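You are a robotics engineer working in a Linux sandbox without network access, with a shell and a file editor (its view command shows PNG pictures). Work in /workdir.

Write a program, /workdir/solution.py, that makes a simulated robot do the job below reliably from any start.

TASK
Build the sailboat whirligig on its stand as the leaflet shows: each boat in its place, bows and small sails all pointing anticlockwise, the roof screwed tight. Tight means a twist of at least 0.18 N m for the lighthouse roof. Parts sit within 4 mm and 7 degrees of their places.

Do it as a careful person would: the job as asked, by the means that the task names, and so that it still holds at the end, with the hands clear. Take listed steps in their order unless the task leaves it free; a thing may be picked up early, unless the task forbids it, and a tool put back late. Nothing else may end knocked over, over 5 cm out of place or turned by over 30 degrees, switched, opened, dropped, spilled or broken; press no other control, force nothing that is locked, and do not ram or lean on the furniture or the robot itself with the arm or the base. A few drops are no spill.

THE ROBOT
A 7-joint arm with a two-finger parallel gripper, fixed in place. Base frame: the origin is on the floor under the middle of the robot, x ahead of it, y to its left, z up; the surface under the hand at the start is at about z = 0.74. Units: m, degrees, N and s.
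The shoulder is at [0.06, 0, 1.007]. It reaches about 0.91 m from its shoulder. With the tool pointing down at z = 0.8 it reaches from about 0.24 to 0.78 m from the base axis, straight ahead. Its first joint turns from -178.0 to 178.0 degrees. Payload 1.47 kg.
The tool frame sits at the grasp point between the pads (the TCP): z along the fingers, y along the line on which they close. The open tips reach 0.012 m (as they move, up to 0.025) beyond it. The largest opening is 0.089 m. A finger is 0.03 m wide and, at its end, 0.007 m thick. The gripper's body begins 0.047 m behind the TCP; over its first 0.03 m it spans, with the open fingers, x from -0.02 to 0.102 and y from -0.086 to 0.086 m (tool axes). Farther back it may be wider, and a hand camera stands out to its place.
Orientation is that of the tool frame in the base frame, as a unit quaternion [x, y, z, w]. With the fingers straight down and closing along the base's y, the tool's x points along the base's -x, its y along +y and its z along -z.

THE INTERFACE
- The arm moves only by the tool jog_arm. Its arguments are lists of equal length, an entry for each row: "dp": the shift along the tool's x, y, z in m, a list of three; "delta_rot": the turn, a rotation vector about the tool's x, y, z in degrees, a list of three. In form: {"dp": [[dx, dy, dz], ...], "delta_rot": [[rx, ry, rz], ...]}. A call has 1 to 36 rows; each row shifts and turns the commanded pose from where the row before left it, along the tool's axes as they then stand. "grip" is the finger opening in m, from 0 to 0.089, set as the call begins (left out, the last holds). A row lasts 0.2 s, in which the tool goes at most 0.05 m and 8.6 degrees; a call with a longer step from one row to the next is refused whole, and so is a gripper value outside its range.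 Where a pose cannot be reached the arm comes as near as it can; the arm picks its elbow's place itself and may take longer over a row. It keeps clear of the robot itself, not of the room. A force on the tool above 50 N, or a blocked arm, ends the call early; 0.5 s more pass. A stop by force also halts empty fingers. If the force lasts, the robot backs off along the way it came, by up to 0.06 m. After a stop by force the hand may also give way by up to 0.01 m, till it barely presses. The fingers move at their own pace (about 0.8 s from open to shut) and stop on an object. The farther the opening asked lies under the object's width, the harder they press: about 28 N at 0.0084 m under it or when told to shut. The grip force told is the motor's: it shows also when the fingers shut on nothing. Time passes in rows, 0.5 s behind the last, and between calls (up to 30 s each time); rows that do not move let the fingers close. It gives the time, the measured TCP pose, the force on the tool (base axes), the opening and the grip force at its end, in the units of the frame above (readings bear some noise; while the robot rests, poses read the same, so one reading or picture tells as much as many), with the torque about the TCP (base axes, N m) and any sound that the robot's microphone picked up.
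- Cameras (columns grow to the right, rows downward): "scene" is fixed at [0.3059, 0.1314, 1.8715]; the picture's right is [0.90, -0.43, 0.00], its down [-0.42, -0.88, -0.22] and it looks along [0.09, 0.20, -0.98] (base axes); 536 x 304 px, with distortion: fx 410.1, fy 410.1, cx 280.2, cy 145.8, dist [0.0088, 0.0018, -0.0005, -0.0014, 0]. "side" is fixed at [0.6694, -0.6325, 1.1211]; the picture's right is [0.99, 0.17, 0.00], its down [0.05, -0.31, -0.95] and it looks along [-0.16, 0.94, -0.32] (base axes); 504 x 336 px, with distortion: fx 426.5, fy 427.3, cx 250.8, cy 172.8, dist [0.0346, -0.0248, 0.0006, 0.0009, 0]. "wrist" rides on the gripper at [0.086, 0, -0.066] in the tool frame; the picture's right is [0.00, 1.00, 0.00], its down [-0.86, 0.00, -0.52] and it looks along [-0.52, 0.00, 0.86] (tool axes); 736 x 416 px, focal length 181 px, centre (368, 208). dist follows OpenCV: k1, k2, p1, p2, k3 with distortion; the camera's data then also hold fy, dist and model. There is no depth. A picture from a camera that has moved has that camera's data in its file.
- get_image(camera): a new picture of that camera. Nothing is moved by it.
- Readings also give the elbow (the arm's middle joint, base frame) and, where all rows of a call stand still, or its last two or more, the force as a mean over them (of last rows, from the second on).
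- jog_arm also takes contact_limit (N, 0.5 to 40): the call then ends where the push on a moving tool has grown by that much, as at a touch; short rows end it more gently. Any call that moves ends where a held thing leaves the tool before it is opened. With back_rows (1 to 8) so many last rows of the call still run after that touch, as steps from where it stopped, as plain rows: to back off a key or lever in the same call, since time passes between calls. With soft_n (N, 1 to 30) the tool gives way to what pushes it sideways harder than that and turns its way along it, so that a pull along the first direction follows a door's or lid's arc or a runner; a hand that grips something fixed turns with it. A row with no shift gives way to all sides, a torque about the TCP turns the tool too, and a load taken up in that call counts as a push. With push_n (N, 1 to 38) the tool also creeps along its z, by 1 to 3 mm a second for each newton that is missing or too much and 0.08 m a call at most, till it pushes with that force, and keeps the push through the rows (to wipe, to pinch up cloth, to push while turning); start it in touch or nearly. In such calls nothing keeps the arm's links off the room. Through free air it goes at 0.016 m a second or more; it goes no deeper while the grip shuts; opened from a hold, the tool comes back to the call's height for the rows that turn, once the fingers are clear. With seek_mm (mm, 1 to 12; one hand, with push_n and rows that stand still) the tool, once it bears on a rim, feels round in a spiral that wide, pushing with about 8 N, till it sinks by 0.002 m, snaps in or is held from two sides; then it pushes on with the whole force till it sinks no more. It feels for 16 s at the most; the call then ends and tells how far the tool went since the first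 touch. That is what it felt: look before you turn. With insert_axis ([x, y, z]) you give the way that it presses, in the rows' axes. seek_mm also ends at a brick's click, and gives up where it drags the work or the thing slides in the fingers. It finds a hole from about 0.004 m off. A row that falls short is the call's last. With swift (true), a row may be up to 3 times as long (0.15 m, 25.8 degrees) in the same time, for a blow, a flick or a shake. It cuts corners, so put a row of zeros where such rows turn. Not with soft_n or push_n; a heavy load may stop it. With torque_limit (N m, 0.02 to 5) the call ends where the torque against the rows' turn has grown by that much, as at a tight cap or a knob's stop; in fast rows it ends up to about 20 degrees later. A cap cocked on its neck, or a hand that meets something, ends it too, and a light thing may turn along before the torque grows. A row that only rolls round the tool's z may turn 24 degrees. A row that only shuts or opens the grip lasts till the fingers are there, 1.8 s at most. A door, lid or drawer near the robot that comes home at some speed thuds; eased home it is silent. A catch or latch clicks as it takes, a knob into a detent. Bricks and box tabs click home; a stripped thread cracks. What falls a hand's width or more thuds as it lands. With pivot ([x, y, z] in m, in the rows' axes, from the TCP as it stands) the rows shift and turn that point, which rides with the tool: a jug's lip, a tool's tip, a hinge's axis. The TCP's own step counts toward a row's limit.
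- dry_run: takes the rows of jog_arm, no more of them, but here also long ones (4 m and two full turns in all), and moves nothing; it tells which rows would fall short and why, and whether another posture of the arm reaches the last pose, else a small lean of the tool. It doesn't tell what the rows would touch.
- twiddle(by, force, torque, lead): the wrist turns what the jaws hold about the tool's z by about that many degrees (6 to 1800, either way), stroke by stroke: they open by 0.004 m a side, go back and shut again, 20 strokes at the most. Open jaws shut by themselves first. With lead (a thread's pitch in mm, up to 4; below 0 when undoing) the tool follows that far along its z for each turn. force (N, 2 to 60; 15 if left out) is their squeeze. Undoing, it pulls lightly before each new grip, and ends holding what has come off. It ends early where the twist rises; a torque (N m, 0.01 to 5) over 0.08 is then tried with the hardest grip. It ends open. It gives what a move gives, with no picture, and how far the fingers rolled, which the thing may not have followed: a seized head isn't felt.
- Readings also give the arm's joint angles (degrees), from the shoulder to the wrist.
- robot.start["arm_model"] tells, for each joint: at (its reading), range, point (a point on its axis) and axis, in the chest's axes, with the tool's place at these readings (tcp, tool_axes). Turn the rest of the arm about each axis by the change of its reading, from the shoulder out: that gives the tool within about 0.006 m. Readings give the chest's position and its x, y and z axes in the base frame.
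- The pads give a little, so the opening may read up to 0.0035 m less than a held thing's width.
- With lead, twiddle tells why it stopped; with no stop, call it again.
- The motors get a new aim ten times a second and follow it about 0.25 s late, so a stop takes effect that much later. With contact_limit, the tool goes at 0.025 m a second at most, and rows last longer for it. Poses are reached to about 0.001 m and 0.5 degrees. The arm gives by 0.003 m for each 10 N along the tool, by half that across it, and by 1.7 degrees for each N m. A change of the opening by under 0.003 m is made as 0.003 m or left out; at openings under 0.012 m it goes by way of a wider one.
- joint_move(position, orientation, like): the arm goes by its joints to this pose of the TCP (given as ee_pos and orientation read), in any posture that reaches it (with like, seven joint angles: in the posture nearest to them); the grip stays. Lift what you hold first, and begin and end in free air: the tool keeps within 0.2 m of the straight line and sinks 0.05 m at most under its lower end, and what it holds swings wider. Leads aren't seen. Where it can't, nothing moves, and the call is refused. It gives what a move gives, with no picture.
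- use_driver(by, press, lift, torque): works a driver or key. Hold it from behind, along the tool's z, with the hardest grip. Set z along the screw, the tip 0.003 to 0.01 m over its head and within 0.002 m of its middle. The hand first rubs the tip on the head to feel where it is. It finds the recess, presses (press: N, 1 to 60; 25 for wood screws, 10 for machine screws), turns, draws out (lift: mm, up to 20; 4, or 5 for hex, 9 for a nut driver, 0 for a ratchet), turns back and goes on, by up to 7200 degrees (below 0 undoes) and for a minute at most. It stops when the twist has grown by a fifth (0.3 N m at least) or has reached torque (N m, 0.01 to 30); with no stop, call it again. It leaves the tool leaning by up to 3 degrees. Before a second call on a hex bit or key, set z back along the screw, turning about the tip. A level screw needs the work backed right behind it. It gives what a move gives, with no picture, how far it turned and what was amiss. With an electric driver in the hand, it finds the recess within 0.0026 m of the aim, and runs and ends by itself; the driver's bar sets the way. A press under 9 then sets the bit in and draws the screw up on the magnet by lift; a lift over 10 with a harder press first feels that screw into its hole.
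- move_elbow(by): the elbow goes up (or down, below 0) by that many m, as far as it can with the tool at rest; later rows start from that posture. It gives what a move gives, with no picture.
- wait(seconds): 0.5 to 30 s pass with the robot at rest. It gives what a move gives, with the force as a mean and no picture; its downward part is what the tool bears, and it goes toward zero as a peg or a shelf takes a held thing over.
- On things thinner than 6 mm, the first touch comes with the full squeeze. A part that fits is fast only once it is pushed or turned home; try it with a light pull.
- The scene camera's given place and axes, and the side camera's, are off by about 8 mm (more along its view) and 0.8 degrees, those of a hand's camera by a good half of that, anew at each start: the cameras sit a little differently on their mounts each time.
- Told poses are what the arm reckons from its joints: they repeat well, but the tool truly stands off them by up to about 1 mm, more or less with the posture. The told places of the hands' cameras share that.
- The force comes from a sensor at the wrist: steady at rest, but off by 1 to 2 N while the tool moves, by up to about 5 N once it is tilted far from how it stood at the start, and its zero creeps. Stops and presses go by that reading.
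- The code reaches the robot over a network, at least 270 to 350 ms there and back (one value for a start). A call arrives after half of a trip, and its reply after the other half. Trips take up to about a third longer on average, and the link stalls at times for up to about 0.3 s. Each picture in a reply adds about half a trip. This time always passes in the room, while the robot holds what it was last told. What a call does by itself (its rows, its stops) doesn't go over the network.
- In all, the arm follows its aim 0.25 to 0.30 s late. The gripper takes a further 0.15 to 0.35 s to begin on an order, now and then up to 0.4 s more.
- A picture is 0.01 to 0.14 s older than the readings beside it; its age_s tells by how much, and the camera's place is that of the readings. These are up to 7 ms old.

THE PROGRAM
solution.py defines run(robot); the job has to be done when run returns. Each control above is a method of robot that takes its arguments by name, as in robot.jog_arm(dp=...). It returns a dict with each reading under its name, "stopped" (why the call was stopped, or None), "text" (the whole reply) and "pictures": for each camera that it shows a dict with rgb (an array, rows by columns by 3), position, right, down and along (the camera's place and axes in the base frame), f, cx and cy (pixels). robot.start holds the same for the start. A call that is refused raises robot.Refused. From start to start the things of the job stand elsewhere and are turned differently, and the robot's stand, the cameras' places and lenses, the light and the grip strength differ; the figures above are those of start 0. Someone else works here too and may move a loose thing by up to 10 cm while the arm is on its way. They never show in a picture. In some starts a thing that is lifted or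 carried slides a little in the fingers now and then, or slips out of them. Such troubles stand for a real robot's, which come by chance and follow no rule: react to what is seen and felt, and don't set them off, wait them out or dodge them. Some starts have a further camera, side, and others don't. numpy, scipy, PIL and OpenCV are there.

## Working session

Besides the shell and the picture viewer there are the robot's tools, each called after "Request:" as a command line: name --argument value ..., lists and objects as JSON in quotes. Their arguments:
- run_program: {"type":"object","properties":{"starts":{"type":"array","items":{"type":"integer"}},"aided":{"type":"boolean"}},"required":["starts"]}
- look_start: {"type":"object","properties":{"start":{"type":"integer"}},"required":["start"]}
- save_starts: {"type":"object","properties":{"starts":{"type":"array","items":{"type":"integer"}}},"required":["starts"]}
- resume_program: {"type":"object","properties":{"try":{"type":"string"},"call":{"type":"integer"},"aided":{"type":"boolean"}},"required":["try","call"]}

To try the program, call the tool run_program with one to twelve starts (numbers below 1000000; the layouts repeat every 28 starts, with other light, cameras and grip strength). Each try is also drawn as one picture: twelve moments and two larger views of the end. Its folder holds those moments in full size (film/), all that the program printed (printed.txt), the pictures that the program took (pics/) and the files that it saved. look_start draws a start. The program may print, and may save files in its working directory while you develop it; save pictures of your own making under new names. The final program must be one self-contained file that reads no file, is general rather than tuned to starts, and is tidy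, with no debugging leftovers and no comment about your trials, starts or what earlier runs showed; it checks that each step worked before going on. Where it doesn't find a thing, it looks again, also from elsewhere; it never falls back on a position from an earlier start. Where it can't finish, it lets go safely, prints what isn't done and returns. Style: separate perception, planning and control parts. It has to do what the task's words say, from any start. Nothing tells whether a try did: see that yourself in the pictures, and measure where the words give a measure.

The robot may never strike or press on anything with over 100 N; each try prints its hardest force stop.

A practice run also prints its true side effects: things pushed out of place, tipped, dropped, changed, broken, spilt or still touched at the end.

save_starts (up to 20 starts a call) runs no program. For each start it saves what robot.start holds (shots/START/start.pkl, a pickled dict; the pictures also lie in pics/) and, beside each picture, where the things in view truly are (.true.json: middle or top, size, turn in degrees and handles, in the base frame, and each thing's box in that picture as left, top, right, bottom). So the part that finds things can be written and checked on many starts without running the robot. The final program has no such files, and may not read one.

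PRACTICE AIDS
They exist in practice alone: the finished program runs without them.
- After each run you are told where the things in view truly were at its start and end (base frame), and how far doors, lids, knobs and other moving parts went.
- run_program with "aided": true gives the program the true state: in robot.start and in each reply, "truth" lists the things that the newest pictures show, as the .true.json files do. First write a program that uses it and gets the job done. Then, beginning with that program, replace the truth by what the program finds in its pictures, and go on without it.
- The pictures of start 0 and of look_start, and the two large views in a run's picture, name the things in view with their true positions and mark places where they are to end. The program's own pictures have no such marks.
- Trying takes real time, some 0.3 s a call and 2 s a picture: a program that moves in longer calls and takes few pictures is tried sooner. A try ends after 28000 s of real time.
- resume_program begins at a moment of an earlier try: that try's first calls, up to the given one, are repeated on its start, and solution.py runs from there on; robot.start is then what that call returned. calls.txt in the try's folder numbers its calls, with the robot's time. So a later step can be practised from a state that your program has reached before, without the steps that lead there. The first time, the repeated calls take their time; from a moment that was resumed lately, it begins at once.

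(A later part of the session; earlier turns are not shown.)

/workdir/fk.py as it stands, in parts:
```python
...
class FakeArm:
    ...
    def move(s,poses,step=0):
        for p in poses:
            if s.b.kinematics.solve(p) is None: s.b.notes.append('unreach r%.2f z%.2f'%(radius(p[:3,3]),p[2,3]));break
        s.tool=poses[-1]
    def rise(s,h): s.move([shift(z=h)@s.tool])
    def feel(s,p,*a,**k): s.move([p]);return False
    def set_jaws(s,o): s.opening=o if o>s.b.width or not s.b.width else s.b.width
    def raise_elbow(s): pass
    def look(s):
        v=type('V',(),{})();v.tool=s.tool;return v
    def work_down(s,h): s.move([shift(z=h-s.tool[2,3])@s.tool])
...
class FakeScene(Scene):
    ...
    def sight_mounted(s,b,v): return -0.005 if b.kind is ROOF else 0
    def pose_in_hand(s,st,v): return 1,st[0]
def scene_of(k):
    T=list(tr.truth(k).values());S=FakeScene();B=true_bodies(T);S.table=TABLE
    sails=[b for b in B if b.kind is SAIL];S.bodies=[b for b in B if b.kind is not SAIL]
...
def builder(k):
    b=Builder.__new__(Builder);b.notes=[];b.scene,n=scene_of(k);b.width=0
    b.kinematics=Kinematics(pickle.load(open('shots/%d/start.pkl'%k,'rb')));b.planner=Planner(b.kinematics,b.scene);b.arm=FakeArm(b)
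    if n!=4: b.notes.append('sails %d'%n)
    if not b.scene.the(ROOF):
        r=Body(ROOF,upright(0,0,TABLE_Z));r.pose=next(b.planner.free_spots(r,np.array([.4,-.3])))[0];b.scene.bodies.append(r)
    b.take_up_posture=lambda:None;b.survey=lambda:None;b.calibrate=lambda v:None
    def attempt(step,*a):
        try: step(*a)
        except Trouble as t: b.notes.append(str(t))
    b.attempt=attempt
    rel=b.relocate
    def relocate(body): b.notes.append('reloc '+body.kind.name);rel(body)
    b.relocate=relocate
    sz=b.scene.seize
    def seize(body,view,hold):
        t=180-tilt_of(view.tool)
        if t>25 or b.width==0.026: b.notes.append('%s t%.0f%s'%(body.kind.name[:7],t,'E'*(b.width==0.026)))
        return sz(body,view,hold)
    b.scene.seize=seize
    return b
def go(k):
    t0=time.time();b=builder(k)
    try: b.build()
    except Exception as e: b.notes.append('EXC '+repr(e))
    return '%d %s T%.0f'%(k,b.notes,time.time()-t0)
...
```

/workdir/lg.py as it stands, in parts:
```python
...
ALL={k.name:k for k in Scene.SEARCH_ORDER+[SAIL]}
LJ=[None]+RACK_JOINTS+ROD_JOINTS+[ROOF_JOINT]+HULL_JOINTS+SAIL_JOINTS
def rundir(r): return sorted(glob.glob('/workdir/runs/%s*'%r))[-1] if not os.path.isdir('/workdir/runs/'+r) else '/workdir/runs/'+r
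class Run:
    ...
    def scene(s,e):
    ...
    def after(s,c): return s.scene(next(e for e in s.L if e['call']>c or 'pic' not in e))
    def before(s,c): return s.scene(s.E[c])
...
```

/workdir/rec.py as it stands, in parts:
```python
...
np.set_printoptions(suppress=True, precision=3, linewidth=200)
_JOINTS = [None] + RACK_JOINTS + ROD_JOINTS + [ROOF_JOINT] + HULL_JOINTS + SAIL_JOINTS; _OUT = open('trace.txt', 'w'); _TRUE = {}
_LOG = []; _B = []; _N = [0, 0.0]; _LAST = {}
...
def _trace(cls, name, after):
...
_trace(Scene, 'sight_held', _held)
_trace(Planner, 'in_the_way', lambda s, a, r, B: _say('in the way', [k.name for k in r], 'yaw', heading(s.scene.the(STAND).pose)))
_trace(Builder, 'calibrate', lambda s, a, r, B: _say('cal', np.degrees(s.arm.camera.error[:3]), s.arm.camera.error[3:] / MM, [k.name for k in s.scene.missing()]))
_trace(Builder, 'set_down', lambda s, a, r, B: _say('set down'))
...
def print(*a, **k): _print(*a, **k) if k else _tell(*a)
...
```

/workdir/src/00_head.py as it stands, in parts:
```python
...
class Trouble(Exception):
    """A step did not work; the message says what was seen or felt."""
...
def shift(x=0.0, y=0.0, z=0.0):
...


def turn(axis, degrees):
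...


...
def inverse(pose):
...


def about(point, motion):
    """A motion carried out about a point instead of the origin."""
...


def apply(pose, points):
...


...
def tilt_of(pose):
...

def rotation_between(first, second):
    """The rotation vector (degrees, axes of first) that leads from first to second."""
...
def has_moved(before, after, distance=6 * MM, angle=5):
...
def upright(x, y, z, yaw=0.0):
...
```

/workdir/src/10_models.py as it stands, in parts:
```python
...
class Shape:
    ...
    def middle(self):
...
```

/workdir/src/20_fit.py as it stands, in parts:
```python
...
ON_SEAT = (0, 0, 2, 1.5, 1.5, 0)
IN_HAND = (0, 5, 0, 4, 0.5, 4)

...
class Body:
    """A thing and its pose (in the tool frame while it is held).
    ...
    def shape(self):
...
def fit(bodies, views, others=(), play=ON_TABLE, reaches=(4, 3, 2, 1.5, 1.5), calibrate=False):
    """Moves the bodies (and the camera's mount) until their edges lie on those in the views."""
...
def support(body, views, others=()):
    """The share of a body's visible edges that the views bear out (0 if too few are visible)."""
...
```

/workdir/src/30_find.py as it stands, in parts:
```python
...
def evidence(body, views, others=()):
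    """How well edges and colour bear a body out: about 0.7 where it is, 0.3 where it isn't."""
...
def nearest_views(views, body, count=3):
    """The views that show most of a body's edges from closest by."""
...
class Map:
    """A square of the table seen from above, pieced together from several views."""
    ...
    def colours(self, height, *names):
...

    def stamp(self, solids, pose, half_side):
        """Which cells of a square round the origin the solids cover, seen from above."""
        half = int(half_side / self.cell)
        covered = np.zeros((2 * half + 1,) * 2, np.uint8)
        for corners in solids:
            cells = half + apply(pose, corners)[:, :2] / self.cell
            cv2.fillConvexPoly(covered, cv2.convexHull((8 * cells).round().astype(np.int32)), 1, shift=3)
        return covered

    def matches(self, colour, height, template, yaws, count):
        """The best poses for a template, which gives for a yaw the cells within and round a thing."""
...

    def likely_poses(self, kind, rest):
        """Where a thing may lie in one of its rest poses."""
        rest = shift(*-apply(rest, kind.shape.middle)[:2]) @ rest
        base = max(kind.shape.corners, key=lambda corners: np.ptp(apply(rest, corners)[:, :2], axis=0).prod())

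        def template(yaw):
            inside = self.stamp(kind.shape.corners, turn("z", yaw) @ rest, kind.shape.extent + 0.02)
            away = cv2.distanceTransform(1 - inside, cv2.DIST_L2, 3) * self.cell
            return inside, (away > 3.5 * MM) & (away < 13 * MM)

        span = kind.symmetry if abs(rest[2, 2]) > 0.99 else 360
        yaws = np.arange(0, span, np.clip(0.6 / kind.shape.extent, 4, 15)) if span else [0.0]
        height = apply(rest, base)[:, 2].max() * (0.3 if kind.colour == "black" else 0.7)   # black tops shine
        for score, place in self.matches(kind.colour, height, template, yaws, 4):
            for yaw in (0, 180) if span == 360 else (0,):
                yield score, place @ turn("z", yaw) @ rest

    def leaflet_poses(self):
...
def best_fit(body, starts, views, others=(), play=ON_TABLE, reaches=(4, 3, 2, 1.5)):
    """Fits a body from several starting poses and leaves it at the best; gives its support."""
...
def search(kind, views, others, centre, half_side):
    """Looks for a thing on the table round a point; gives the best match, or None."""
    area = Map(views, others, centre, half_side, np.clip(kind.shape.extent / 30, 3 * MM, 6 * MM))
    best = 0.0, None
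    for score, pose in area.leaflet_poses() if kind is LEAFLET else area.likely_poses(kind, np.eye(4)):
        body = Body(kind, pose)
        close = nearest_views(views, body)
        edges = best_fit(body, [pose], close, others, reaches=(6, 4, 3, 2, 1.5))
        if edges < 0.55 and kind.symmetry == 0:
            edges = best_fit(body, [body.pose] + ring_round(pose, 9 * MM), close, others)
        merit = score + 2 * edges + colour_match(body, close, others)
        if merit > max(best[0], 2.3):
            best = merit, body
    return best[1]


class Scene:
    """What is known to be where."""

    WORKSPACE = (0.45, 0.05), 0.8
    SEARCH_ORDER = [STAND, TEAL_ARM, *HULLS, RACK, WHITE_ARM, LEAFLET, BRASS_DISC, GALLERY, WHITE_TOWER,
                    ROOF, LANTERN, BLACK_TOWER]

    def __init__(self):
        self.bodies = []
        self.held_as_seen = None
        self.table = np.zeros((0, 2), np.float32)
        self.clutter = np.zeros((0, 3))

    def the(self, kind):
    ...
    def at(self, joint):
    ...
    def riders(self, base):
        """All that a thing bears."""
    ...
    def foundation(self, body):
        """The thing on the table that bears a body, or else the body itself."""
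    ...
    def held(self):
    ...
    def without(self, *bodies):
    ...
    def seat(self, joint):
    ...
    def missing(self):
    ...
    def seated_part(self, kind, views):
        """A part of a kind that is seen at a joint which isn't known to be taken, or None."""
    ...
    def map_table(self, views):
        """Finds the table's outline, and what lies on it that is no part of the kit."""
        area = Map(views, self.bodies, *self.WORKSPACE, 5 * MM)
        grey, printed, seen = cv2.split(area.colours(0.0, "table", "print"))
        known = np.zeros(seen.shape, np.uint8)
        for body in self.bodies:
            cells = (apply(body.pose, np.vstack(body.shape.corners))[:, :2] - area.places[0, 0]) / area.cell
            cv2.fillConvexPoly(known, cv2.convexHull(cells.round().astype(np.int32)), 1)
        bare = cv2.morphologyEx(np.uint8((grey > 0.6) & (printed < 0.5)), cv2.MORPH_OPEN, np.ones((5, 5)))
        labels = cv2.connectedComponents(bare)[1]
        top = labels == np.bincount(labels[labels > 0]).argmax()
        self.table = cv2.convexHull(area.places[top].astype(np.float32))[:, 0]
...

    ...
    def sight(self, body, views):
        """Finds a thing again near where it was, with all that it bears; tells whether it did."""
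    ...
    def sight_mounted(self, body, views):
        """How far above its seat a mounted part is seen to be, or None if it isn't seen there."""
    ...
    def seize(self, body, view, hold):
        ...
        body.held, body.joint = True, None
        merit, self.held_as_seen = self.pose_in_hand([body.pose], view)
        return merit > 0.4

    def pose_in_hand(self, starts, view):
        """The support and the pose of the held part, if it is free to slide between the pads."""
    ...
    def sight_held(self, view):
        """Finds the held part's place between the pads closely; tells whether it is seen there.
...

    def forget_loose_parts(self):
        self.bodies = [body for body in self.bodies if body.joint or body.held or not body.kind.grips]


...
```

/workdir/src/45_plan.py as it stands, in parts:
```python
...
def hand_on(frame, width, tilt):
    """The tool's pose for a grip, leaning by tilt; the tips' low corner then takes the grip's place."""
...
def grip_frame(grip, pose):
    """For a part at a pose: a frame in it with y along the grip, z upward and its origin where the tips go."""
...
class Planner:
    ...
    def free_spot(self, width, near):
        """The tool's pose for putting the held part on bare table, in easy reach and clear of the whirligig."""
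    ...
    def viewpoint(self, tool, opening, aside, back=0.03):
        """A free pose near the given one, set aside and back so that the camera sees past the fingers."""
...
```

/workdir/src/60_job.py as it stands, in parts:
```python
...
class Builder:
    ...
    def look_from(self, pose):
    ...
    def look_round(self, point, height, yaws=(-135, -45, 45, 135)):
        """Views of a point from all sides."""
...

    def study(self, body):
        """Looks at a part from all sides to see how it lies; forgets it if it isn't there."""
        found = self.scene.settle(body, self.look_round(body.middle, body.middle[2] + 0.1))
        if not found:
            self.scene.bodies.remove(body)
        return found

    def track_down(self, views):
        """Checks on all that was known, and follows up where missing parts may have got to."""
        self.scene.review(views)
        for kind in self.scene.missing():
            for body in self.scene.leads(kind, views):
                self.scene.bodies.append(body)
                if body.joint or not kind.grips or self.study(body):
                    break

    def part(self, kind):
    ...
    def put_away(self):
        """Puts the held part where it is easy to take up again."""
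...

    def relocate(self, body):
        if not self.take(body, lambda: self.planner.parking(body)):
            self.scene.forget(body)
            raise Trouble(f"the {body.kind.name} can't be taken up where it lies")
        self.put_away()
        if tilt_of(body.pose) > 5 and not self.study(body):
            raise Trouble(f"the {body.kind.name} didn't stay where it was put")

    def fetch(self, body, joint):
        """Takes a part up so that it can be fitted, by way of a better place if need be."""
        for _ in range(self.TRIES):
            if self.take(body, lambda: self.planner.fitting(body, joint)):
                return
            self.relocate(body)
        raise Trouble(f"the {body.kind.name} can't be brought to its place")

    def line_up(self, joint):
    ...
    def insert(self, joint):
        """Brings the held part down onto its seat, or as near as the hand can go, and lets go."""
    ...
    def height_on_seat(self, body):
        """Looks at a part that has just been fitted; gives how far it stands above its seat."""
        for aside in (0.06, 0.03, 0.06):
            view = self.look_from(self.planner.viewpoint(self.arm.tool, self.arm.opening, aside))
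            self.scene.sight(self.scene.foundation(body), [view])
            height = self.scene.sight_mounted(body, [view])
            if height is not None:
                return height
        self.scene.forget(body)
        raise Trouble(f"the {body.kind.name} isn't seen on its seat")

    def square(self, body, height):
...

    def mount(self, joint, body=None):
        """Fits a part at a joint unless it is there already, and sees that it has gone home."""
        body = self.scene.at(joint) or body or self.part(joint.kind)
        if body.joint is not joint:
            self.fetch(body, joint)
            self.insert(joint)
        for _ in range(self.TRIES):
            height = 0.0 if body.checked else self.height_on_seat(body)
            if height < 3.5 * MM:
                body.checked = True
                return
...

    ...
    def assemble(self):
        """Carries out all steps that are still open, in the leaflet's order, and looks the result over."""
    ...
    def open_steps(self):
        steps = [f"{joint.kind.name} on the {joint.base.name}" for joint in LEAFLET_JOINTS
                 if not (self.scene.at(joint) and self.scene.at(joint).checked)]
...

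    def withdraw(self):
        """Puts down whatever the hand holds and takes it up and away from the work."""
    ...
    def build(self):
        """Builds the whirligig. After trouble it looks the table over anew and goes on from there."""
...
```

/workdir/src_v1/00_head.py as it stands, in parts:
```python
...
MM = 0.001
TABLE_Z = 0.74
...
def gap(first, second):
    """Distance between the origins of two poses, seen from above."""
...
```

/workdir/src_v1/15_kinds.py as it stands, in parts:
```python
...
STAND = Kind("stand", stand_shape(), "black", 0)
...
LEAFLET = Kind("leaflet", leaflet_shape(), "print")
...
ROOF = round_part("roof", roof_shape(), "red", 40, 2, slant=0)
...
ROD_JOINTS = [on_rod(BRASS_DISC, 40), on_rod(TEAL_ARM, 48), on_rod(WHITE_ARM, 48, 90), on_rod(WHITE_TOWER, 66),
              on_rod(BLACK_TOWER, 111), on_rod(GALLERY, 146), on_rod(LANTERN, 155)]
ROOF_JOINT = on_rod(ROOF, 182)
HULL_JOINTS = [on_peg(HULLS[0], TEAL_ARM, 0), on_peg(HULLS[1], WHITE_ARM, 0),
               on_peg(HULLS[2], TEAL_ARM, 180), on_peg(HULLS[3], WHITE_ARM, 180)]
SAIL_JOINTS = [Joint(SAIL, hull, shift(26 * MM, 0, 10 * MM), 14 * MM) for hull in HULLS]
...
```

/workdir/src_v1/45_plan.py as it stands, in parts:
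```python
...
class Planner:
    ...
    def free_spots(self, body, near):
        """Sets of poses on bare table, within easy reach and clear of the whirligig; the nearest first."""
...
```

```bash
cd /workdir && python3 - <<'EOF'
import re
p='src/30_find.py'; s=open(p).read()

s=s.replace('''    def likely_poses(self, kind, rest):
        """Where a thing may lie in one of its rest poses."""
        rest = shift(*-apply(rest, kind.shape.middle)[:2]) @ rest
        base = max(kind.shape.corners, key=lambda corners: np.ptp(apply(rest, corners)[:, :2], axis=0).prod())

        def template(yaw):
            inside = self.stamp(kind.shape.corners, turn("z", yaw) @ rest, kind.shape.extent + 0.02)
            away = cv2.distanceTransform(1 - inside, cv2.DIST_L2, 3) * self.cell
            return inside, (away > 3.5 * MM) & (away < 13 * MM)

        span = kind.symmetry if abs(rest[2, 2]) > 0.99 else 360
        yaws = np.arange(0, span, np.clip(0.6 / kind.shape.extent, 4, 15)) if span else [0.0]
        height = apply(rest, base)[:, 2].max() * (0.3 if kind.colour == "black" else 0.7)   # black tops shine
        for score, place in self.matches(kind.colour, height, template, yaws, 4):
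            for yaw in (0, 180) if span == 360 else (0,):
                yield score, place @ turn("z", yaw) @ rest
''','''    def likely_poses(self, kind):
        """Where a thing may stand upright."""
        centred = shift(*-kind.shape.middle[:2])
        base = max(kind.shape.corners, key=lambda corners: np.ptp(corners[:, :2], axis=0).prod())

        def template(yaw):
            inside = self.stamp(kind.shape.corners, turn("z", yaw) @ centred, kind.shape.extent + 0.02)
            away = cv2.distanceTransform(1 - inside, cv2.DIST_L2, 3) * self.cell
            return inside, (away > 3.5 * MM) & (away < 13 * MM)

        yaws = np.arange(0, max(kind.symmetry, 1), np.clip(0.6 / kind.shape.extent, 4, 15))
        height = base[:, 2].max() * (0.3 if kind.colour == "black" else 0.7)   # black tops shine
        for score, place in self.matches(kind.colour, height, template, yaws, 4):
            for yaw in (0, 180) if kind.symmetry == 360 else (0,):
                yield score, place @ turn("z", yaw) @ centred

    def patches(self, kind, allowed, count=4):
        """The middles of the largest patches of a kind's colour, at whatever height they show best."""
        heights = np.array([0.005, 0.025, 0.055, 0.09])
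        blur = min(kind.shape.extent / 2, 0.018) / self.cell
        layers = np.array([cv2.GaussianBlur(self.colours(height, kind.colour)[..., 0] * allowed, (0, 0), blur)
                           for height in heights])
        for _ in range(count):
            level, *index = np.unravel_index(layers.argmax(), layers.shape)
            place = self.places[tuple(index)]
            if layers.max() > 0.12:
                yield np.r_[place, TABLE_Z + heights[level]]
            layers[:, np.linalg.norm(self.places - place, axis=2) < 0.06] = 0
''')
s=s.replace("area.likely_poses(kind, np.eye(4))","area.likely_poses(kind)")

s=s.replace('''    def forget_loose_parts(self):
        self.bodies = [body for body in self.bodies if body.joint or body.held or not body.kind.grips]
''','''    def forget(self, body):
        self.bodies = self.without(body, *self.riders(body))

    def review(self, views):
        """Checks on all that is known, and forgets the parts that aren't where they were."""
        for body in sorted(self.without(self.the(LEAFLET)), key=lambda body: body.joint is not None):
            close = nearest_views(views, body, 4)
            if not body.joint:
                if not self.sight(body, close) and body.kind.grips:
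                    self.forget(body)
            elif body.joint not in ROD_JOINTS and body in self.bodies:
                height = self.sight_mounted(body, close)
                if height is None:
                    self.forget(body)
                elif height > self.HOME:
                    body.checked = False

    def leads(self, kind, views):
        """Points near which a missing part may be, the likeliest first."""
        for body in filter(None, (self.seated_part(kind, views), search(kind, views, self.bodies, *self.WORKSPACE))):
            yield body.middle
        area = Map(views, self.bodies, *self.WORKSPACE, 5 * MM)
        yield from area.patches(kind, area.within(self.table))

    def make_out(self, kind, point, views):
        """Finds out from close views how a part near a point sits or lies; gives it, or None."""
        self.sight(self.the(STAND), views)
        found = filter(None, (self.seated_part(kind, views), lying_part(kind, point, views, self.bodies)))
        merit, body = max(((evidence(body, views, self.bodies) + 0.1 * bool(body.joint), body) for body in found),
                          key=lambda item: item[0])
        if merit < 0.5:
            return None
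        self.bodies.append(body)
        return body
''')
s=s.replace('''    WORKSPACE = (0.45, 0.05), 0.8
''','''    WORKSPACE = (0.45, 0.05), 0.8
    HOME = 3.5 * MM     # a part that is seen no higher above its seat has gone home
''')
s=s.replace('''    def stamp(self, solids, pose, half_side):''','''    def within(self, points):
        """Which cells lie within the convex outline of some points."""
        cells = ((points[:, :2] - self.places[0, 0]) / self.cell).round().astype(np.int32)
        return cv2.fillConvexPoly(np.zeros(self.places.shape[:2], np.uint8), cv2.convexHull(cells), 1)

    def stamp(self, solids, pose, half_side):''')
s=s.replace('''        known = np.zeros(seen.shape, np.uint8)
        for body in self.bodies:
            cells = (apply(body.pose, np.vstack(body.shape.corners))[:, :2] - area.places[0, 0]) / area.cell
            cv2.fillConvexPoly(known, cv2.convexHull(cells.round().astype(np.int32)), 1)
''','''        known = sum(area.within(apply(body.pose, np.vstack(body.shape.corners))) for body in self.bodies)
''')
s=s.replace('''class Scene:
''','''def lying_part(kind, point, views, others):
    """The pose, however tumbled, that best explains the patch of a part's colour near a point."""
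    return Body(kind, shift(*point))


class Scene:
''')
open(p,'w').write(s)

p='src/60_job.py'; s=open(p).read()
s=s.replace('''    def study(self, body):
        """Looks at a part from all sides to see how it lies; forgets it if it isn't there."""
        found = self.scene.settle(body, self.look_round(body.middle, body.middle[2] + 0.1))
        if not found:
            self.scene.bodies.remove(body)
        return found

    def track_down(self, views):
        """Checks on all that was known, and follows up where missing parts may have got to."""
        self.scene.review(views)
        for kind in self.scene.missing():
            for body in self.scene.leads(kind, views):
                self.scene.bodies.append(body)
                if body.joint or not kind.grips or self.study(body):
                    break
''','''    def study(self, kind, point):
        """Looks at a point from all sides for a part of a kind; gives the part as it lies, or None."""
        return self.scene.make_out(kind, point, self.look_round(point, point[2] + 0.11))

    def track_down(self, views):
        """Checks on all that was known, and follows up where missing parts may have got to."""
        self.scene.review(views)
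        for kind in self.scene.missing():
            for point in self.scene.leads(kind, views) if kind.grips else ():
                if self.study(kind, point):
                    break
''')
s=s.replace('''        self.put_away()
        if tilt_of(body.pose) > 5 and not self.study(body):
            raise Trouble(f"the {body.kind.name} didn't stay where it was put")
''','''        self.put_away()
        if tilt_of(body.pose) > 5:
            self.scene.forget(body)
            if not (found := self.study(body.kind, body.middle)):
                raise Trouble(f"the {body.kind.name} didn't stay where it was put")
            return found
        return body
''')
s=s.replace('''    def relocate(self, body):
''','''    def relocate(self, body):
        """Moves a part to where it is easy to take up; gives it as it lies then."""
''')
s=s.replace('''                return
            self.relocate(body)
        raise Trouble(f"the {body.kind.name} can't be brought''','''                return
            body = self.relocate(body)
        raise Trouble(f"the {body.kind.name} can't be brought''')
s=s.replace('''        body = self.scene.at(joint) or body or self.part(joint.kind)
        if body.joint is not joint:
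            self.fetch(body, joint)
            self.insert(joint)
        for _ in range(self.TRIES):
            height = 0.0 if body.checked else self.height_on_seat(body)
            if height < 3.5 * MM:
''','''        if not self.scene.at(joint):
            self.fetch(part or self.part(joint.kind), joint)
            self.insert(joint)
        body = self.scene.at(joint)
        for _ in range(self.TRIES):
            height = 0.0 if body.checked else self.height_on_seat(body)
            if height < Scene.HOME:
''').replace("def mount(self, joint, body=None):","def mount(self, joint, part=None):")
s=s.replace('''        """Looks at a part that has just been fitted; gives how far it stands above its seat."""
        for aside in (0.06, 0.03, 0.06):
            view = self.look_from(self.planner.viewpoint(self.arm.tool, self.arm.opening, aside))
            self.scene.sight(self.scene.foundation(body), [view])
            height = self.scene.sight_mounted(body, [view])
            if height is not None:
                return height
        self.scene.forget(body)
        raise Trouble(f"the {body.kind.name} isn't seen on its seat")
''','''        """Looks at a fitted part, from all sides if need be; gives how far it stands above its seat."""
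        def measure(views):
            self.scene.sight(self.scene.foundation(body), views)
            return self.scene.sight_mounted(body, views)

        height = None
        if gap(self.arm.tool, body.pose) < 0.06:
            height = measure([self.look_from(self.planner.viewpoint(self.arm.tool, self.arm.opening, 0.06))])
        if height is None:
            height = measure(self.look_round(body.middle, body.middle[2] + 0.11))
        if height is None:
            self.scene.forget(body)
            raise Trouble(f"the {body.kind.name} isn't seen on its seat")
        return height
''')
open(p,'w').write(s)

for f in ('rec.py','lg.py'):
    s=open(f).read()
    s=s.replace("ROD_JOINTS + [ROOF_JOINT] + HULL_JOINTS + SAIL_JOINTS","LEAFLET_JOINTS").replace("ROD_JOINTS+[ROOF_JOINT]+HULL_JOINTS+SAIL_JOINTS","LEAFLET_JOINTS")
    s=s.replace("[k.name for k in r], 'yaw'","[k.kind.name for k in r], 'yaw'").replace("_trace(Builder, 'calibrate'","_trace(Builder, 'get_bearings'")
    open(f,'w').write(s)

s=open('fk.py').read()
s=s.replace("        s.tool=poses[-1]\n","        if poses: s.tool=poses[-1]\n")
s=s.replace("    def raise_elbow(s): pass\n","    def raise_elbow(s): pass\n    def rest(s): pass\n")
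s=s.replace("    def pose_in_hand(s,st,v): return 1,st[0]\n","    def pose_in_hand(s,st,v): return 1,st[0]\n    def review(s,v): pass\n")
s=s.replace("""        r=Body(ROOF,upright(0,0,TABLE_Z));r.pose=next(b.planner.free_spots(r,np.array([.4,-.3])))[0];b.scene.bodies.append(r)
    b.take_up_posture=lambda:None;b.survey=lambda:None;b.calibrate=lambda v:None
    def attempt(step,*a):
        try: step(*a)
        except Trouble as t: b.notes.append(str(t))
    b.attempt=attempt
""","""        r=Body(ROOF,inverse(hand_on(grip_frame(ROOF.grips[0],upright(0,0,TABLE_Z)),0.04,0)),held=True);b.scene.bodies.append(r)
        r.pose=b.planner.free_spot(0.04,shift(.4,-.3))@r.pose;r.held=False
    b.roof_tight=False
""")
s=s.replace("rel(body)\n","return rel(body)\n").replace("b.notes.append('reloc '+body.kind.name);return rel","b.notes.append('reloc '+body.kind.name);return rel")
s=s.replace("    try: b.build()\n    except Exception as e: b.notes.append('EXC '+repr(e))","    try: b.assemble();b.withdraw()\n    except Trouble as e: b.notes.append('TROUBLE '+repr(e))\n    except Exception as e: import traceback;b.notes.append('EXC '+traceback.format_exc()[-400:])")
open('fk.py','w').write(s)
EOF
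export OMP_NUM_THREADS=1 OPENBLAS_NUM_THREADS=1; time python3 fk.py 0 1 7 24; ls exp; cat pr.sh
```

```text
0 ['reloc black tower piece', 'black t t28'] T17
1 ['reloc green hull'] T17
7 ['reloc green hull', 'reloc blue hull'] T18
24 ['reloc lantern bead', 'reloc green hull'] T19
common.py
e1.py
e2.py
e3.py
e4.py
e5.py
e6.py
e7.py
e8.py
lib1x.py
#!/bin/bash
sed -e 's/mean force[^|]*|\?//; s/joints allow[^|]*|\?//; s/stopped in row \([0-9]*\): the force on the tool changed by as much as was asked; the commanded pose now lies on the row.s line, as far along as the tool got/STOP\1/g' runs/$1*/printed.txt | cut -c1-${2:-330}
real	0m37.578s
user	1m10.741s
sys	0m0.612s
```

```bash
cd /workdir && export OMP_NUM_THREADS=1 OPENBLAS_NUM_THREADS=1; time python3 fk.py
```

```text
0 ['reloc black tower piece', 'black t t28'] T22
1 ['reloc green hull'] T12
2 ['reloc brass disc', 'reloc black tower piece'] T14
3 ['reloc green hull', 'reloc black tower piece', 'black t t35'] T20
4 [] T15
5 ['reloc red hull', 'reloc teal arm'] T14
6 [] T19
7 ['reloc green hull', 'reloc blue hull'] T18
8 ['reloc green hull'] T16
9 ['reloc brass disc', 'brass d t28', 'sail t28'] T20
10 ['reloc orange hull', 'blue hu t28'] T14
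11 ['reloc brass disc', 'reloc white tower piece', 'sail t28'] T15
12 ['sail t28'] T14
13 ['reloc brass disc', 'sail t42'] T14
14 [] T10
15 ['reloc green hull'] T10
16 ['reloc black tower piece', 'black t t35'] T16
17 ['reloc red hull', 'reloc orange hull', 'sail t28'] T17
18 ['reloc lantern bead', 'red hul t28', 'sail t35'] T14
19 ['reloc gallery disc'] T11
20 ['reloc gallery disc', 'reloc lantern bead', 'lantern t28'] T21
21 ['reloc brass disc', 'brass d t35', 'reloc teal arm', 'teal ar t35'] T28
22 ['reloc black tower piece', 'black t t35'] T21
23 ['reloc green hull', 'sail t28'] T22
24 ['reloc lantern bead', 'reloc green hull'] T18
25 ['reloc black tower piece'] T19
26 [] T16
27 ['reloc red hull', 'reloc black tower piece', 'black t t28', 'sail t28'] T23
real	4m8.123s
user	7m48.105s
sys	0m1.557s
```

```bash
cd /workdir && cat > hd.py <<'EOF'
# replay in-hand sighting of recorded runs with different play
from lg import *
from multiprocessing import Pool
import __main__, dv
def d(p,q): return '%s %s' % (((q - p)[:3, 3] / MM).round(1), np.degrees(Rotation.from_matrix(q[:3, :3] @ p[:3, :3].T).as_rotvec()).round(1))
def one(a):
    r,play=a;dv.IN_HAND=play
    R=Run(r);out=[];seen=None;n=0;dev=[]
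    for c,e in R.E.items():
        B,A=R.before(c),R.after(c)
        if A.held and not B.held:
            pose=A.held.pose;m,seen=A.pose_in_hand([pose],R.view(c))
        elif B.held and seen is not None and 'line_up' in e['stack']:
            B.held.pose=pose;B.held_as_seen=seen;v=R.view(c);s0=seen
            f=B.pose_in_hand([seen],v)[1];dev.append((np.linalg.norm((f-seen)[:3,3])/MM,np.linalg.norm(rotation_between(f,seen))))
            ok=B.sight_held(v);n+=1
            if B.held_as_seen is not s0 or not ok or has_moved(pose,B.held.pose,1.2*MM,1): out.append('%d %s %s %s'%(c,B.held.kind.name,ok,d(pose,B.held.pose)))
            pose,seen=B.held.pose,B.held_as_seen
    return r,n,np.round(np.median(dev,0),2),np.round(np.max(dev,0),2),out
if __name__=='__main__':
    rs=['020_start%d'%k for k in range(1,7)]
    with Pool(2) as p:
        for play in [(0,5,0,4,0.5,4),(1.5,5,0,4,1.5,4)]:
            print(play)
            for o in p.imap(one,[(r,play) for r in rs]): print(o,flush=True)
EOF
export OMP_NUM_THREADS=1 OPENBLAS_NUM_THREADS=1; time python3 hd.py
```

```text
(0, 5, 0, 4, 0.5, 4)
('020_start1', 19, array([0.23, 0.16]), array([1.23, 1.29]), [])
('020_start2', 22, array([0.76, 0.48]), array([5.6 , 2.36]), ['336 blue hull True [-1.3  0.1  1.4] [-0.  -0.7 -0. ]', '429 sail True [ 0.3  0.3 -2.2] [ 0.  -1.2  0. ]', '472 sail True [ 3.9  0.2 -0.9] [-0.   1.1  0. ]', '475 sail True [ 3.8 -0.  -0.6] [-0.   0.7  0. ]', '564 sail True [ 5.3  0.2 -0.9] [ 0.   1.4 -0. ]', '610 sail True [ 5.1  0.2 -0. ] [ 0.   2.4 -0. ]'])
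('020_start3', 18, array([0.43, 0.28]), array([1.91, 1.2 ]), ['58 brass disc True [-2.8 -0.2  1.6] [0.  0.5 0. ]', '251 gallery disc True [-2.6  0.   1.7] [0.  0.4 0. ]', '487 sail True [-1.6  0.1  0. ] [0. 0. 0.]'])
('020_start4', 16, array([0.58, 0.43]), array([1.42, 1.05]), [])
('020_start5', 16, array([0.63, 0.22]), array([3.79, 1.26]), ['442 sail True [ 4.3  0.4 -0.6] [ 0.   1.3 -0. ]'])
('020_start6', 13, array([0.62, 0.38]), array([4.16, 1.15]), ['81 white arm True [-0.1 -0.1  3. ] [ 0. -1.  0.]', '244 orange hull True [-0.1 -0.3  2.8] [-0.  -1.2 -0. ]', '279 sail True [-3.9 -1.6  1.2] [ 0.  -0.4  0. ]'])
(1.5, 5, 0, 4, 1.5, 4)
('020_start1', 19, array([0.24, 0.25]), array([1.17, 1.77]), [])
('020_start2', 22, array([0.68, 0.45]), array([2.55, 1.03]), ['336 blue hull True [-1.4  0.2  1.8] [ 0.  -0.5  0. ]', '472 sail True [ 2.3  0.5 -0.4] [-0.2  0.8 -0. ]', '610 sail True [ 1.2  0.4 -0.1] [-0.1  0.9 -0. ]'])
('020_start3', 18, array([0.46, 0.41]), array([1.94, 1.2 ]), ['251 gallery disc True [-2.3 -0.   1.4] [1.  0.8 0. ]', '487 sail True [-1.6  0.1  0. ] [0. 0. 0.]'])
('020_start4', 16, array([0.47, 0.53]), array([1.17, 1.06]), ['44 brass disc True [-2.   0.3  1. ] [0.  1.6 0. ]'])
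('020_start5', 16, array([0.71, 0.36]), array([1.66, 1.14]), ['234 gallery disc True [-2.8 -0.   2. ] [0.8 0.8 0. ]'])
('020_start6', 13, array([0.6 , 0.43]), array([5.99, 2.63]), ['81 white arm True [-0.   0.   2.9] [-0.6 -0.9  0. ]', '136 gallery disc True [-1.8 -0.2  1.4] [ 0.3 -0.1 -0. ]', '244 orange hull True [-0.1 -0.2  2.7] [-0.2 -1.2 -0. ]', '279 sail True [-1.4 -4.3 -4. ] [ 1.9 -1.9  0. ]'])
real	0m29.623s
user	0m54.271s
sys	0m0.470s
```

```bash
cd /workdir && for r in 020_start3 020_start6 020_start5 020_start2; do echo == $r; grep -E "true held|seize| held |taps" runs/$r/trace.txt | cut -c1-110 | awk '{ $2=""; print }' | grep -v "sail" | head -44 | cut -c1-95; done 2>&1 | head -130
```

```text
== 020_start3
41  seize green hull True off [1.5 0.5 0.2] [ 0.2 -0. -0.3] bias [-0.8 0.1 0.7] [ 0. -0.2 0. ] 
55  seize brass disc True off [-0.1 -0.6 0.1] [ 0.1 -0.2 -0.3] bias [-1.1 0. 1.1] [ 0. -0.9 0.
58  true held brass bearing disc [-1.1 -0.4 0.6] 0
58  held True [-2.8 -0.2 1.6] [0. 0.5 0. ] free [ 0.3 -0.1 -0.3] [-0. 0.3 -0. ] 0.81 [ -4 0 1
86  down taps 14 [67.6 67.3 67.6 67.3 64.1 64.7 57.7 57.5 56.4 48.1 49.8 49.5 50.1 -0.9] F [0.3
98  seize teal arm True off [-0.3 -0.7 0. ] [ 0.3 -0.2 0.4] bias [ 0.1 0.3 -0.1] [ 0. -1.2 0. ]
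101  true held teal cross arm [0.2 0.1 0.8] 0
101  held True [0.6 0.1 0. ] [0. 0. 0.] free [ 0.2 -0. 0.1] [ 0. -0.1 0. ] 0.76 [ -2 -2 0 117
104  down taps 1 [-3.3] F [0.7, -0.1, -0.7]
116  seize white arm True off [-0.2 0.7 -0.1] [-0. -0. -0.1] bias [-0.2 0.1 0.2] [ 0. -0.2 -0. 
119  true held white cross arm [-0.3 0.1 0.6] 0
119  held True [0.2 0.1 0. ] [0. 0. 0.] free [0.2 0.1 0. ] [ 0. -0.1 -0. ] 0.95 [ -4 11 7 100 -
127  down taps 4 [48.9 48.9 2.2 -1.4] F [0.8, 1.1, -0.5]
139  seize white tower piece True off [0.8 0.4 0.1] [-0.2 -0. 0. ] bias [-0.7 0. 1.1] [0. 1.4 0
142  true held white tower piece [-0.5 0.9 0.2] 0
142  held True [-0.2 0.2 0. ] [0. 0. 0.] free [-0.1 -0.1 0.2] [0. 0.2 0. ] 0.88 [ -1 -1 -2 112
145  down taps 1 [-2.] F [0.7, -0.1, -0.1]
193  seize black tower piece True off [-0.1 0.3 0.6] [-0.2 0. 0.3] bias [ 0.8 0.2 -1. ] [-0. -0
207  seize black tower piece True off [ 0.2 -0.6 -0.2] [ 0.2 -0.2 0. ] bias [-1.5 0. 0.9] [ 0. 
210  true held black tower piece [ 0.1 0.6 -0.1] 0
210  held True [-0.1 0. 0. ] [0. 0. 0.] free [-0.2 -0. 0.2] [ 0. -0.1 -0. ] 0.67 [ -5 -1 3 11
236  down taps 13 [67.5 55.7 54.4 54.9 46. 48.4 47.2 29.7 24.1 24.8 25.6 26. 0.4] F [-0.1, -1.1
248  seize gallery disc True off [ 0.5 -0.1 -0. ] [ 0.2 -0.1 -0.1] bias [-1.1 -0. 1.1] [-0. -0.
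251  true held gallery disc [-0.7 0.2 0.4] 0
251  held True [-2.6 0. 1.7] [ 0. 0.4 -0. ] free [-0. -0. 0.] [-0. -0. 0.] 0.84 [ -3 0 0 11
289  down taps 19 [40.4 40.4 40.4 40.3 40.2 39.6 40.3 40.2 40.3 40.5 40.3 40.5 40.4 30.8 25.6 2
301  seize lantern bead True off [-0. 0.6 0.2] [-0.2 0. -0.1] bias [-1.5 -0. 1.3] [-0. 2.1 -0
304  true held lantern bead [-1. -0.3 -0.1] 0
304  held True [-0.3 0.1 0. ] [0. 0. 0.] free [-0.3 -0. 0.2] [-0. -0.2 0. ] 0.92 [ -5 0 2 11
306  down taps 1 [0.1] F [0.7, -0.2, 0.0]
318  seize roof True off [-0.1 -0.2 -0. ] [ 0. -0.2 0.3] bias [-1.8 0.1 1.1] [-0. -2.3 0. ] w 0
321  held True [-0.2 -0.1 0. ] [0. 0. 0.] free [-0.2 -0.1 -0.4] [ 0. -1.2 0. ] 0.74 [ -4 0 2 11
323  down taps 1 [-0.] F [0.7, 0.0, 0.2]
351  seize red hull True off [ 1.2 -0. -0.3] [-0.1 -0.2 0.1] bias [-0.9 -0. 1.4] [-0. -1.2 -0. 
354  true held red boat hull [-0.5 -0. 0.9] 0
354  held True [-0.1 0.3 0. ] [0. 0. 0.] free [0.1 0.2 0.1] [0. 0.3 0. ] 0.77 [-15 41 18 75 -12
356  down taps 1 [0.7] F [0.6, -0.4, 0.1]
368  seize blue hull True off [ 0.5 -0.2 -0.7] [-0.1 0.2 0.3] bias [ 0.2 -0.1 -0.2] [-0. 0.2 0.
372  true held blue boat hull [-0.1 0.3 0.2] 0
372  held True [0.1 0.2 0. ] [0. 0. 0.] free [-1.1 -0.1 1.5] [ 0. -0.4 -0. ] 0.81 [ 8 16 13 114
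374  down taps 1 [0.2] F [0.6, -0.7, 0.1]
386  seize orange hull True off [ 1. -0.7 0.4] [0.4 0.2 0.2] bias [-0.9 -0.1 1. ] [ 0. -0.4 0. 
389  true held orange boat hull [-0.7 -0.2 0.3] 1
389  held True [ 0. -0. 0.] [0. 0. 0.] free [-0.9 -0.1 0.7] [ 0. -0.3 0. ] 0.65 [ -6 -18 8 151
== 020_start6
42  seize brass disc True off [ 0. -0.5 1.1] [-0. 0.3 0.1] bias [-2.3 -0.2 1.8] [-0. 0.3 -0.
45  true held brass bearing disc [ 0.3 -0.2 -0.4] 0
45  held True [ 0. -0.2 0. ] [0. 0. 0.] free [ 0.8 -0.1 -0.7] [0. 0.7 0. ] 0.93 [ 3 -15 -6 130
48  down taps 1 [-3.] F [1.3, -1.7, -1.3]
60  seize teal arm True off [-0.5 -0.6 -0.1] [ 0. -0. 0.] bias [-0.6 -0.2 0.8] [-0. -0. -0.] w 
63  true held teal cross arm [ 0.5 -0.3 0.2] 0
63  held True [-0.1 -0.2 0. ] [0. 0. 0.] free [-0.6 0. 0.2] [0. 0.1 0. ] 0.86 [ 3 -11 -7 126
66  down taps 1 [-3.4] F [0.3, -0.1, -0.9]
78  seize white arm True off [ 0.7 -0.3 1.2] [-0.2 0.3 0.2] bias [-0.1 -0.1 -0.1] [ 0. -0.1 -0.
81  true held white cross arm [0.7 0.3 3.2] 1
81  held True [-0.1 -0.1 3. ] [ 0. -1. 0.] free [ 0. -0. -0.] [ 0. -0. 0.] 0.93 [ 6 -18 -2 132
84  down taps 1 [-2.8] F [0.0, 0.2, -0.5]
96  seize white tower piece True off [0.3 0. 0.7] [ 0.1 -0.1 -0.2] bias [-0.9 -0.1 1.3] [-0. 1.
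99  true held white tower piece [ 0.5 -0.3 -0. ] 0
99  held True [ 0. -0.2 0. ] [0. 0. 0.] free [ 0.2 -0.1 0.1] [ 0. 0.4 -0. ] 0.91 [ 14 -16 -15 1
102  down taps 1 [-3.1] F [0.2, 0.1, -0.6]
115  seize black tower piece True off [-0.4 -0.4 -0. ] [0. 0.1 0. ] bias [-0.6 -0.1 -0. ] [ 0. 
118  true held black tower piece [ 0.2 -0.5 0.2] 0
118  held True [-0. -0.2 0. ] [0. 0. 0.] free [-0.2 -0.1 0.2] [-0. 0.2 -0. ] 0.75 [ 1 -16 -4 12
121  down taps 1 [-0.2] F [0.2, 0.4, 0.4]
133  seize gallery disc True off [ 1. -0.1 0. ] [0.1 0. 0.3] bias [ 0.5 -0.1 -0.4] [0. 1. 0.] w
136  true held gallery disc [-0.2 -0.4 0.5] 0
136  held True [ 0. -0.2 0. ] [0. 0. 0.] free [ 1.2 -0.1 -0.9] [0. 0.7 0. ] 0.76 [ 0 -15 -3 130
138  down taps 1 [0.1] F [-0.1, 0.3, 0.6]
150  seize lantern bead True off [-0.7 -0.6 0.7] [ 0.2 -0.2 -0.2] bias [-1. -0.2 1.1] [-0. 1.5 
153  true held lantern bead [ 0.4 -0.5 -0.1] 0
153  held True [-0.1 -0.2 0. ] [0. 0. 0.] free [-0.4 -0.1 0.3] [-0. 0. 0.] 0.95 [ 0 -16 -3 131
155  down taps 1 [-0.2] F [0.2, 0.3, 0.7]
167  seize roof True off [ 0.5 -0.2 0.1] [-0. -0.1 -0.4] bias [-1.3 -0.1 0.6] [-0. -2.3 -0. ] w
170  held True [-0. -0.1 0. ] [0. 0. 0.] free [-0.2 -0.1 -0. ] [-0. -0.5 0. ] 0.69 [ -1 -15 -2 
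178  down taps 4 [ 4.5 5.5 5.1 -0.3] F [0.2, 0.1, 0.5]
206  seize red hull True off [-1.3 0.2 0.3] [-0.3 -0.2 0.2] bias [ 0.2 -0.3 -0.1] [0. 0.2 0. ] 
209  true held red boat hull [ 0.3 -0.4 -0.1] 0
209  held True [-0. -0.3 0. ] [0. 0. 0.] free [-0.6 0. 0.4] [-0. -0.3 -0. ] 0.86 [ 2 23 10 10
211  down taps 1 [-0.3] F [0.1, 0.4, 0.7]
223  seize blue hull True off [-0.5 0.5 0.3] [-0.3 -0.3 0.1] bias [-0.2 -0.3 0.3] [-0. 0.1 -0. 
227  true held blue boat hull [ 0.2 -0.3 -0.1] 0
227  held True [ 0.6 -0.2 0. ] [0. 0. 0.] free [-0. 0. 0.2] [-0. 0. -0.] 0.81 [ 19 -14 4 148
229  down taps 1 [0.3] F [0.1, 0.3, 0.7]
241  seize orange hull True off [ 0.3 -0.7 0.7] [0.1 0.2 0. ] bias [-0.1 -0.2 0.3] [-0. -0.3 0.
244  true held orange boat hull [ 0.2 -0. 2.9] 2
244  held True [-0.1 -0.3 2.8] [-0. -1.2 -0. ] free [-0.1 0. 0.1] [-0. -0.1 -0. ] 0.90 [ 1 -34
246  down taps 1 [-0.1] F [0.0, 0.3, 0.8]
258  seize green hull True off [-0.3 -0.5 0.3] [0.2 0.1 0.4] bias [-0.4 -0.3 0.3] [-0. 0.1 -0. 
== 020_start5
42  seize red hull True off [-0.3 -0.6 -0.4] [ 0.1 -0.2 -0. ] bias [-1.8 0. 1.6] [ 0. -0.7 0. ]
56  seize brass disc True off [-0.1 0. 0.1] [-0.4 -0.3 0.2] bias [-1. 0.2 0.9] [ 0. -1. 0.] w
59  true held brass bearing disc [ 0.1 -0.7 -0.3] 0
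59  held True [-0.1 0.1 0. ] [0. 0. 0.] free [-0.7 0.1 0.4] [ 0. -0.8 -0. ] 0.85 [ 8 -7 36 12
69  down taps 5 [60.4 60.2 21.9 21.4 -1.2] F [0.4, 0.7, -1.5]
82  seize teal arm True off [ 0.4 -0.4 -0. ] [ 0.1 -0.1 0.4] bias [-1.4 0.6 1.6] [-0. 0.2 -0. ]
97  seize teal arm True off [ 1.3 -0.2 0. ] [-0.1 0.1 -0.1] bias [-0.4 0.2 0.3] [ 0. -0.2 -0. ]
100  true held teal cross arm [ 0.7 -0.6 0.3] 0
100  held True [0.6 0.1 0. ] [0. 0. 0.] free [-0. 0. 0.8] [-0. 0.1 0. ] 0.83 [ 41 3 4 111
103  down taps 1 [-3.] F [0.4, 0.0, -1.0]
115  seize white arm True off [-0. -0. -0.6] [-0.3 -0.1 0. ] bias [ 0.4 0.1 -0.3] [ 0. -0.2 0. 
118  true held white cross arm [ 0.2 -0.2 -0.4] 0
118  held True [0.2 0.1 0. ] [0. 0. 0.] free [-0.5 -0.1 0.6] [-0. 0.1 -0. ] 0.96 [ 52 -3 0 118
121  down taps 1 [-2.6] F [0.3, -0.2, -0.6]
133  seize white tower piece True off [-0.6 0.5 0.6] [ 0.1 -0.1 -0. ] bias [-0.7 0.3 0.9] [ 0. 
136  true held white tower piece [ 0.6 -1. -0.6] 0
136  held True [-0.1 0.2 0. ] [0. 0. 0.] free [ 0.3 0. -0.3] [-0. -0.2 0. ] 0.77 [ 42 0 4 11
162  down taps 13 [83.4 83.1 83.4 82.6 83.5 83.5 83.5 57.1 58. 58.8 59.2 10.5 -1.6] F [-2.5, -2
213  seize black tower piece True off [-0.2 -0.3 0.1] [-0. 0.1 -0.2] bias [-1.4 0.1 0.6] [-0. -
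216  true held black tower piece [ 0.7 -0.4 -0.2] 1
216  held True [-0.3 0. 0. ] [0. 0. 0.] free [-0.5 0. 0.5] [ 0. 0.5 -0. ] 0.74 [ 29 0 16 11
219  down taps 1 [-0.2] F [0.7, 0.3, 0.9]
231  seize gallery disc True off [0.5 0.1 0.6] [-0. 0.1 0.3] bias [-1.3 0.1 1.4] [-0. -0.6 0. ]
234  true held gallery disc [ 0.3 -0.5 -0.4] 0
234  held True [-0.1 0.1 0. ] [0. 0. 0.] free [-0.5 0. 0.3] [-0. -0.6 -0. ] 0.75 [ 27 1 19 11
236  down taps 1 [-0.1] F [0.0, -0.1, 0.8]
248  seize lantern bead True off [0.4 0.1 0.4] [-0.3 -0.3 0.2] bias [-1.5 0.1 1.3] [-0. 2.1 -0.
251  true held lantern bead [ 0. -0.8 -0.4] 0
251  held True [-0.3 0.2 0. ] [0. 0. 0.] free [-0.5 0. 0.4] [ 0. -0.1 -0. ] 0.91 [ 30 -1 24 11
253  down taps 1 [-0.1] F [0.3, 0.1, 0.7]
265  seize roof True off [-0.1 -0.9 -0. ] [-0. -0. -0.4] bias [-1.9 0.1 1.6] [ 0. -2.2 0. ] w 0
268  held True [-0.2 -0. 0. ] [0. 0. 0.] free [-0.2 -0.2 -0.2] [ 0. -0.4 -0. ] 0.76 [ 25 1 20 1
270  down taps 1 [-0.3] F [0.3, 0.5, 0.4]
298  seize red hull True off [ 0. -1.1 -0.4] [ 0.4 -0.2 0. ] bias [-0.8 0.1 1. ] [-0. 0.1 -0. ]
301  true held red boat hull [0.7 0.1 0.9] 0
301  held True [ 0.4 -0.1 0. ] [0. 0. 0.] free [-1.4 -0.1 1.2] [ 0. -0.5 0. ] 0.74 [ 33 47 30 6
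313  down taps 6 [13.9 14.3 15.2 13.7 13.7 0.2] F [-0.4, -0.1, 0.5]
325  seize blue hull True off [ 1. -0.1 -0.2] [ 0.1 0.1 -0.2] bias [-0.6 0.1 -0.1] [ 0. 0.7 -0.
328  true held blue boat hull [-0.5 -2.2 -0.2] 1
```

```bash
cd /workdir && python3 - <<'EOF'
p='src/30_find.py'; s=open(p).read()
a=s.index("        merit, self.held_as_seen = self.pose_in_hand"); b=s.index("    def forget(self, body)")
s=s[:a]+'''        merit, self.held_as_seen = self.pose_in_hand([body.pose], view, IN_HAND)
        return merit > 0.4

    def pose_in_hand(self, starts, view, play):
        """The support and the pose of the held part, from the best of several starting poses."""
        probe = Body(self.held.kind, starts[0], held=True)
        return best_fit(probe, starts, [view], self.without(self.held), play, (3, 2, 1.5, 1.5)), probe.pose

    def sight_held(self, view):
        """Finds the held part's place between the pads closely; tells whether it is seen there.

        One view tells little about depth. So only the change since the jaws shut is trusted, and it
        is put down to a slide toward the tips unless another motion explains the picture far better.
        """
        body, before = self.held, self.held_as_seen
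        merit, pose = self.pose_in_hand([before], view, SLIDING)
        if merit < 0.75 or has_moved(before, pose, 1.5 * MM, 2):
            starts = [shift(z=z * MM) @ about((0, 0, 0.015), turn("y", angle)) @ before
                      for z, angle in product((0, 4, 8, 12, -5), (0, -10, 10))]
            slid = self.pose_in_hand(starts, view, SLIDING)
            pushed = self.pose_in_hand([shift(x * MM) @ start for x in (0, -4, 4) for start in starts], view, IN_HAND)
            merit, pose = max((merit + 0.18, pose), (slid[0] + 0.12, slid[1]), pushed, key=lambda item: item[0])
        if has_moved(before, pose, 1.5 * MM, 2):
            body.pose, self.held_as_seen = pose @ inverse(before) @ body.pose, pose
        fit([body], [view], self.bodies, (0, 0, 0, 3, 1, 0), reaches=(3, 2, 1.5))
        return support(Body(body.kind, pose, held=True), [view], self.without(body)) > 0.4

'''+s[b:]
open(p,'w').write(s)
p='src/20_fit.py'; s=open(p).read()
s=s.replace("IN_HAND = (0, 5, 0, 4, 0.5, 4)","IN_HAND = (1.5, 5, 0, 4, 1.5, 4)\nSLIDING = (0, 5, 0, 0, 0.5, 4)")
open(p,'w').write(s)
s=open('hd.py').read()
s=s.replace("pose_in_hand([pose],R.view(c))","pose_in_hand([pose],R.view(c),play)").replace("pose_in_hand([seen],v)","pose_in_hand([seen],v,SLIDING)")
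s=s.replace("rs=['020_start%d'%k for k in range(1,7)]","rs=sys.argv[1:] or ['020_start%d'%k for k in range(1,7)]")
open('hd.py','w').write(s)
EOF
export OMP_NUM_THREADS=1 OPENBLAS_NUM_THREADS=1; time python3 hd.py
```

```text
(0, 5, 0, 4, 0.5, 4)
('020_start1', 19, array([0.09, 0.09]), array([1.08, 1.31]), [])
('020_start2', 22, array([0.29, 0.27]), array([1.67, 1.23]), ['610 sail True [0.9 0.3 1. ] [ 0.   1.2 -0. ]'])
('020_start3', 18, array([0.24, 0.24]), array([1.35, 1.16]), ['487 sail True [-1.6  0.1  0. ] [0. 0. 0.]'])
('020_start4', 16, array([0.18, 0.35]), array([0.58, 1.08]), [])
('020_start5', 16, array([0.19, 0.19]), array([0.7 , 0.62]), [])
('020_start6', 13, array([0.17, 0.28]), array([3.25, 1.23]), ['81 white arm True [-0.3 -0.2  3.2] [ 0. -1.  0.]', '244 orange hull True [ 0.1 -0.3  2.5] [-0. -1. -0.]', '279 sail True [-1.6 -1.6 -2.6] [ 0.  -1.2  0. ]'])
(1.5, 5, 0, 4, 1.5, 4)
('020_start1', 19, array([0.08, 0.06]), array([0.74, 1.71]), [])
('020_start2', 22, array([0.3 , 0.21]), array([0.74, 0.8 ]), [])
('020_start3', 18, array([0.23, 0.2 ]), array([1.67, 1.39]), ['487 sail True [0.  0.1 0.6] [-0.   1.4 -0. ]'])
('020_start4', 16, array([0.24, 0.35]), array([0.51, 1.09]), [])
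('020_start5', 16, array([0.17, 0.14]), array([0.68, 0.66]), [])
('020_start6', 13, array([0.16, 0.31]), array([3.4 , 1.48]), ['81 white arm True [-0.3 -0.2  3.2] [ 0. -1.  0.]', '244 orange hull True [ 0.1 -0.3  2.5] [-0. -1. -0.]', '279 sail True [ 0.5 -4.4 -5.6] [ 2.1  0.4 -0. ]'])
real	0m36.670s
user	1m10.388s
sys	0m0.599s
```

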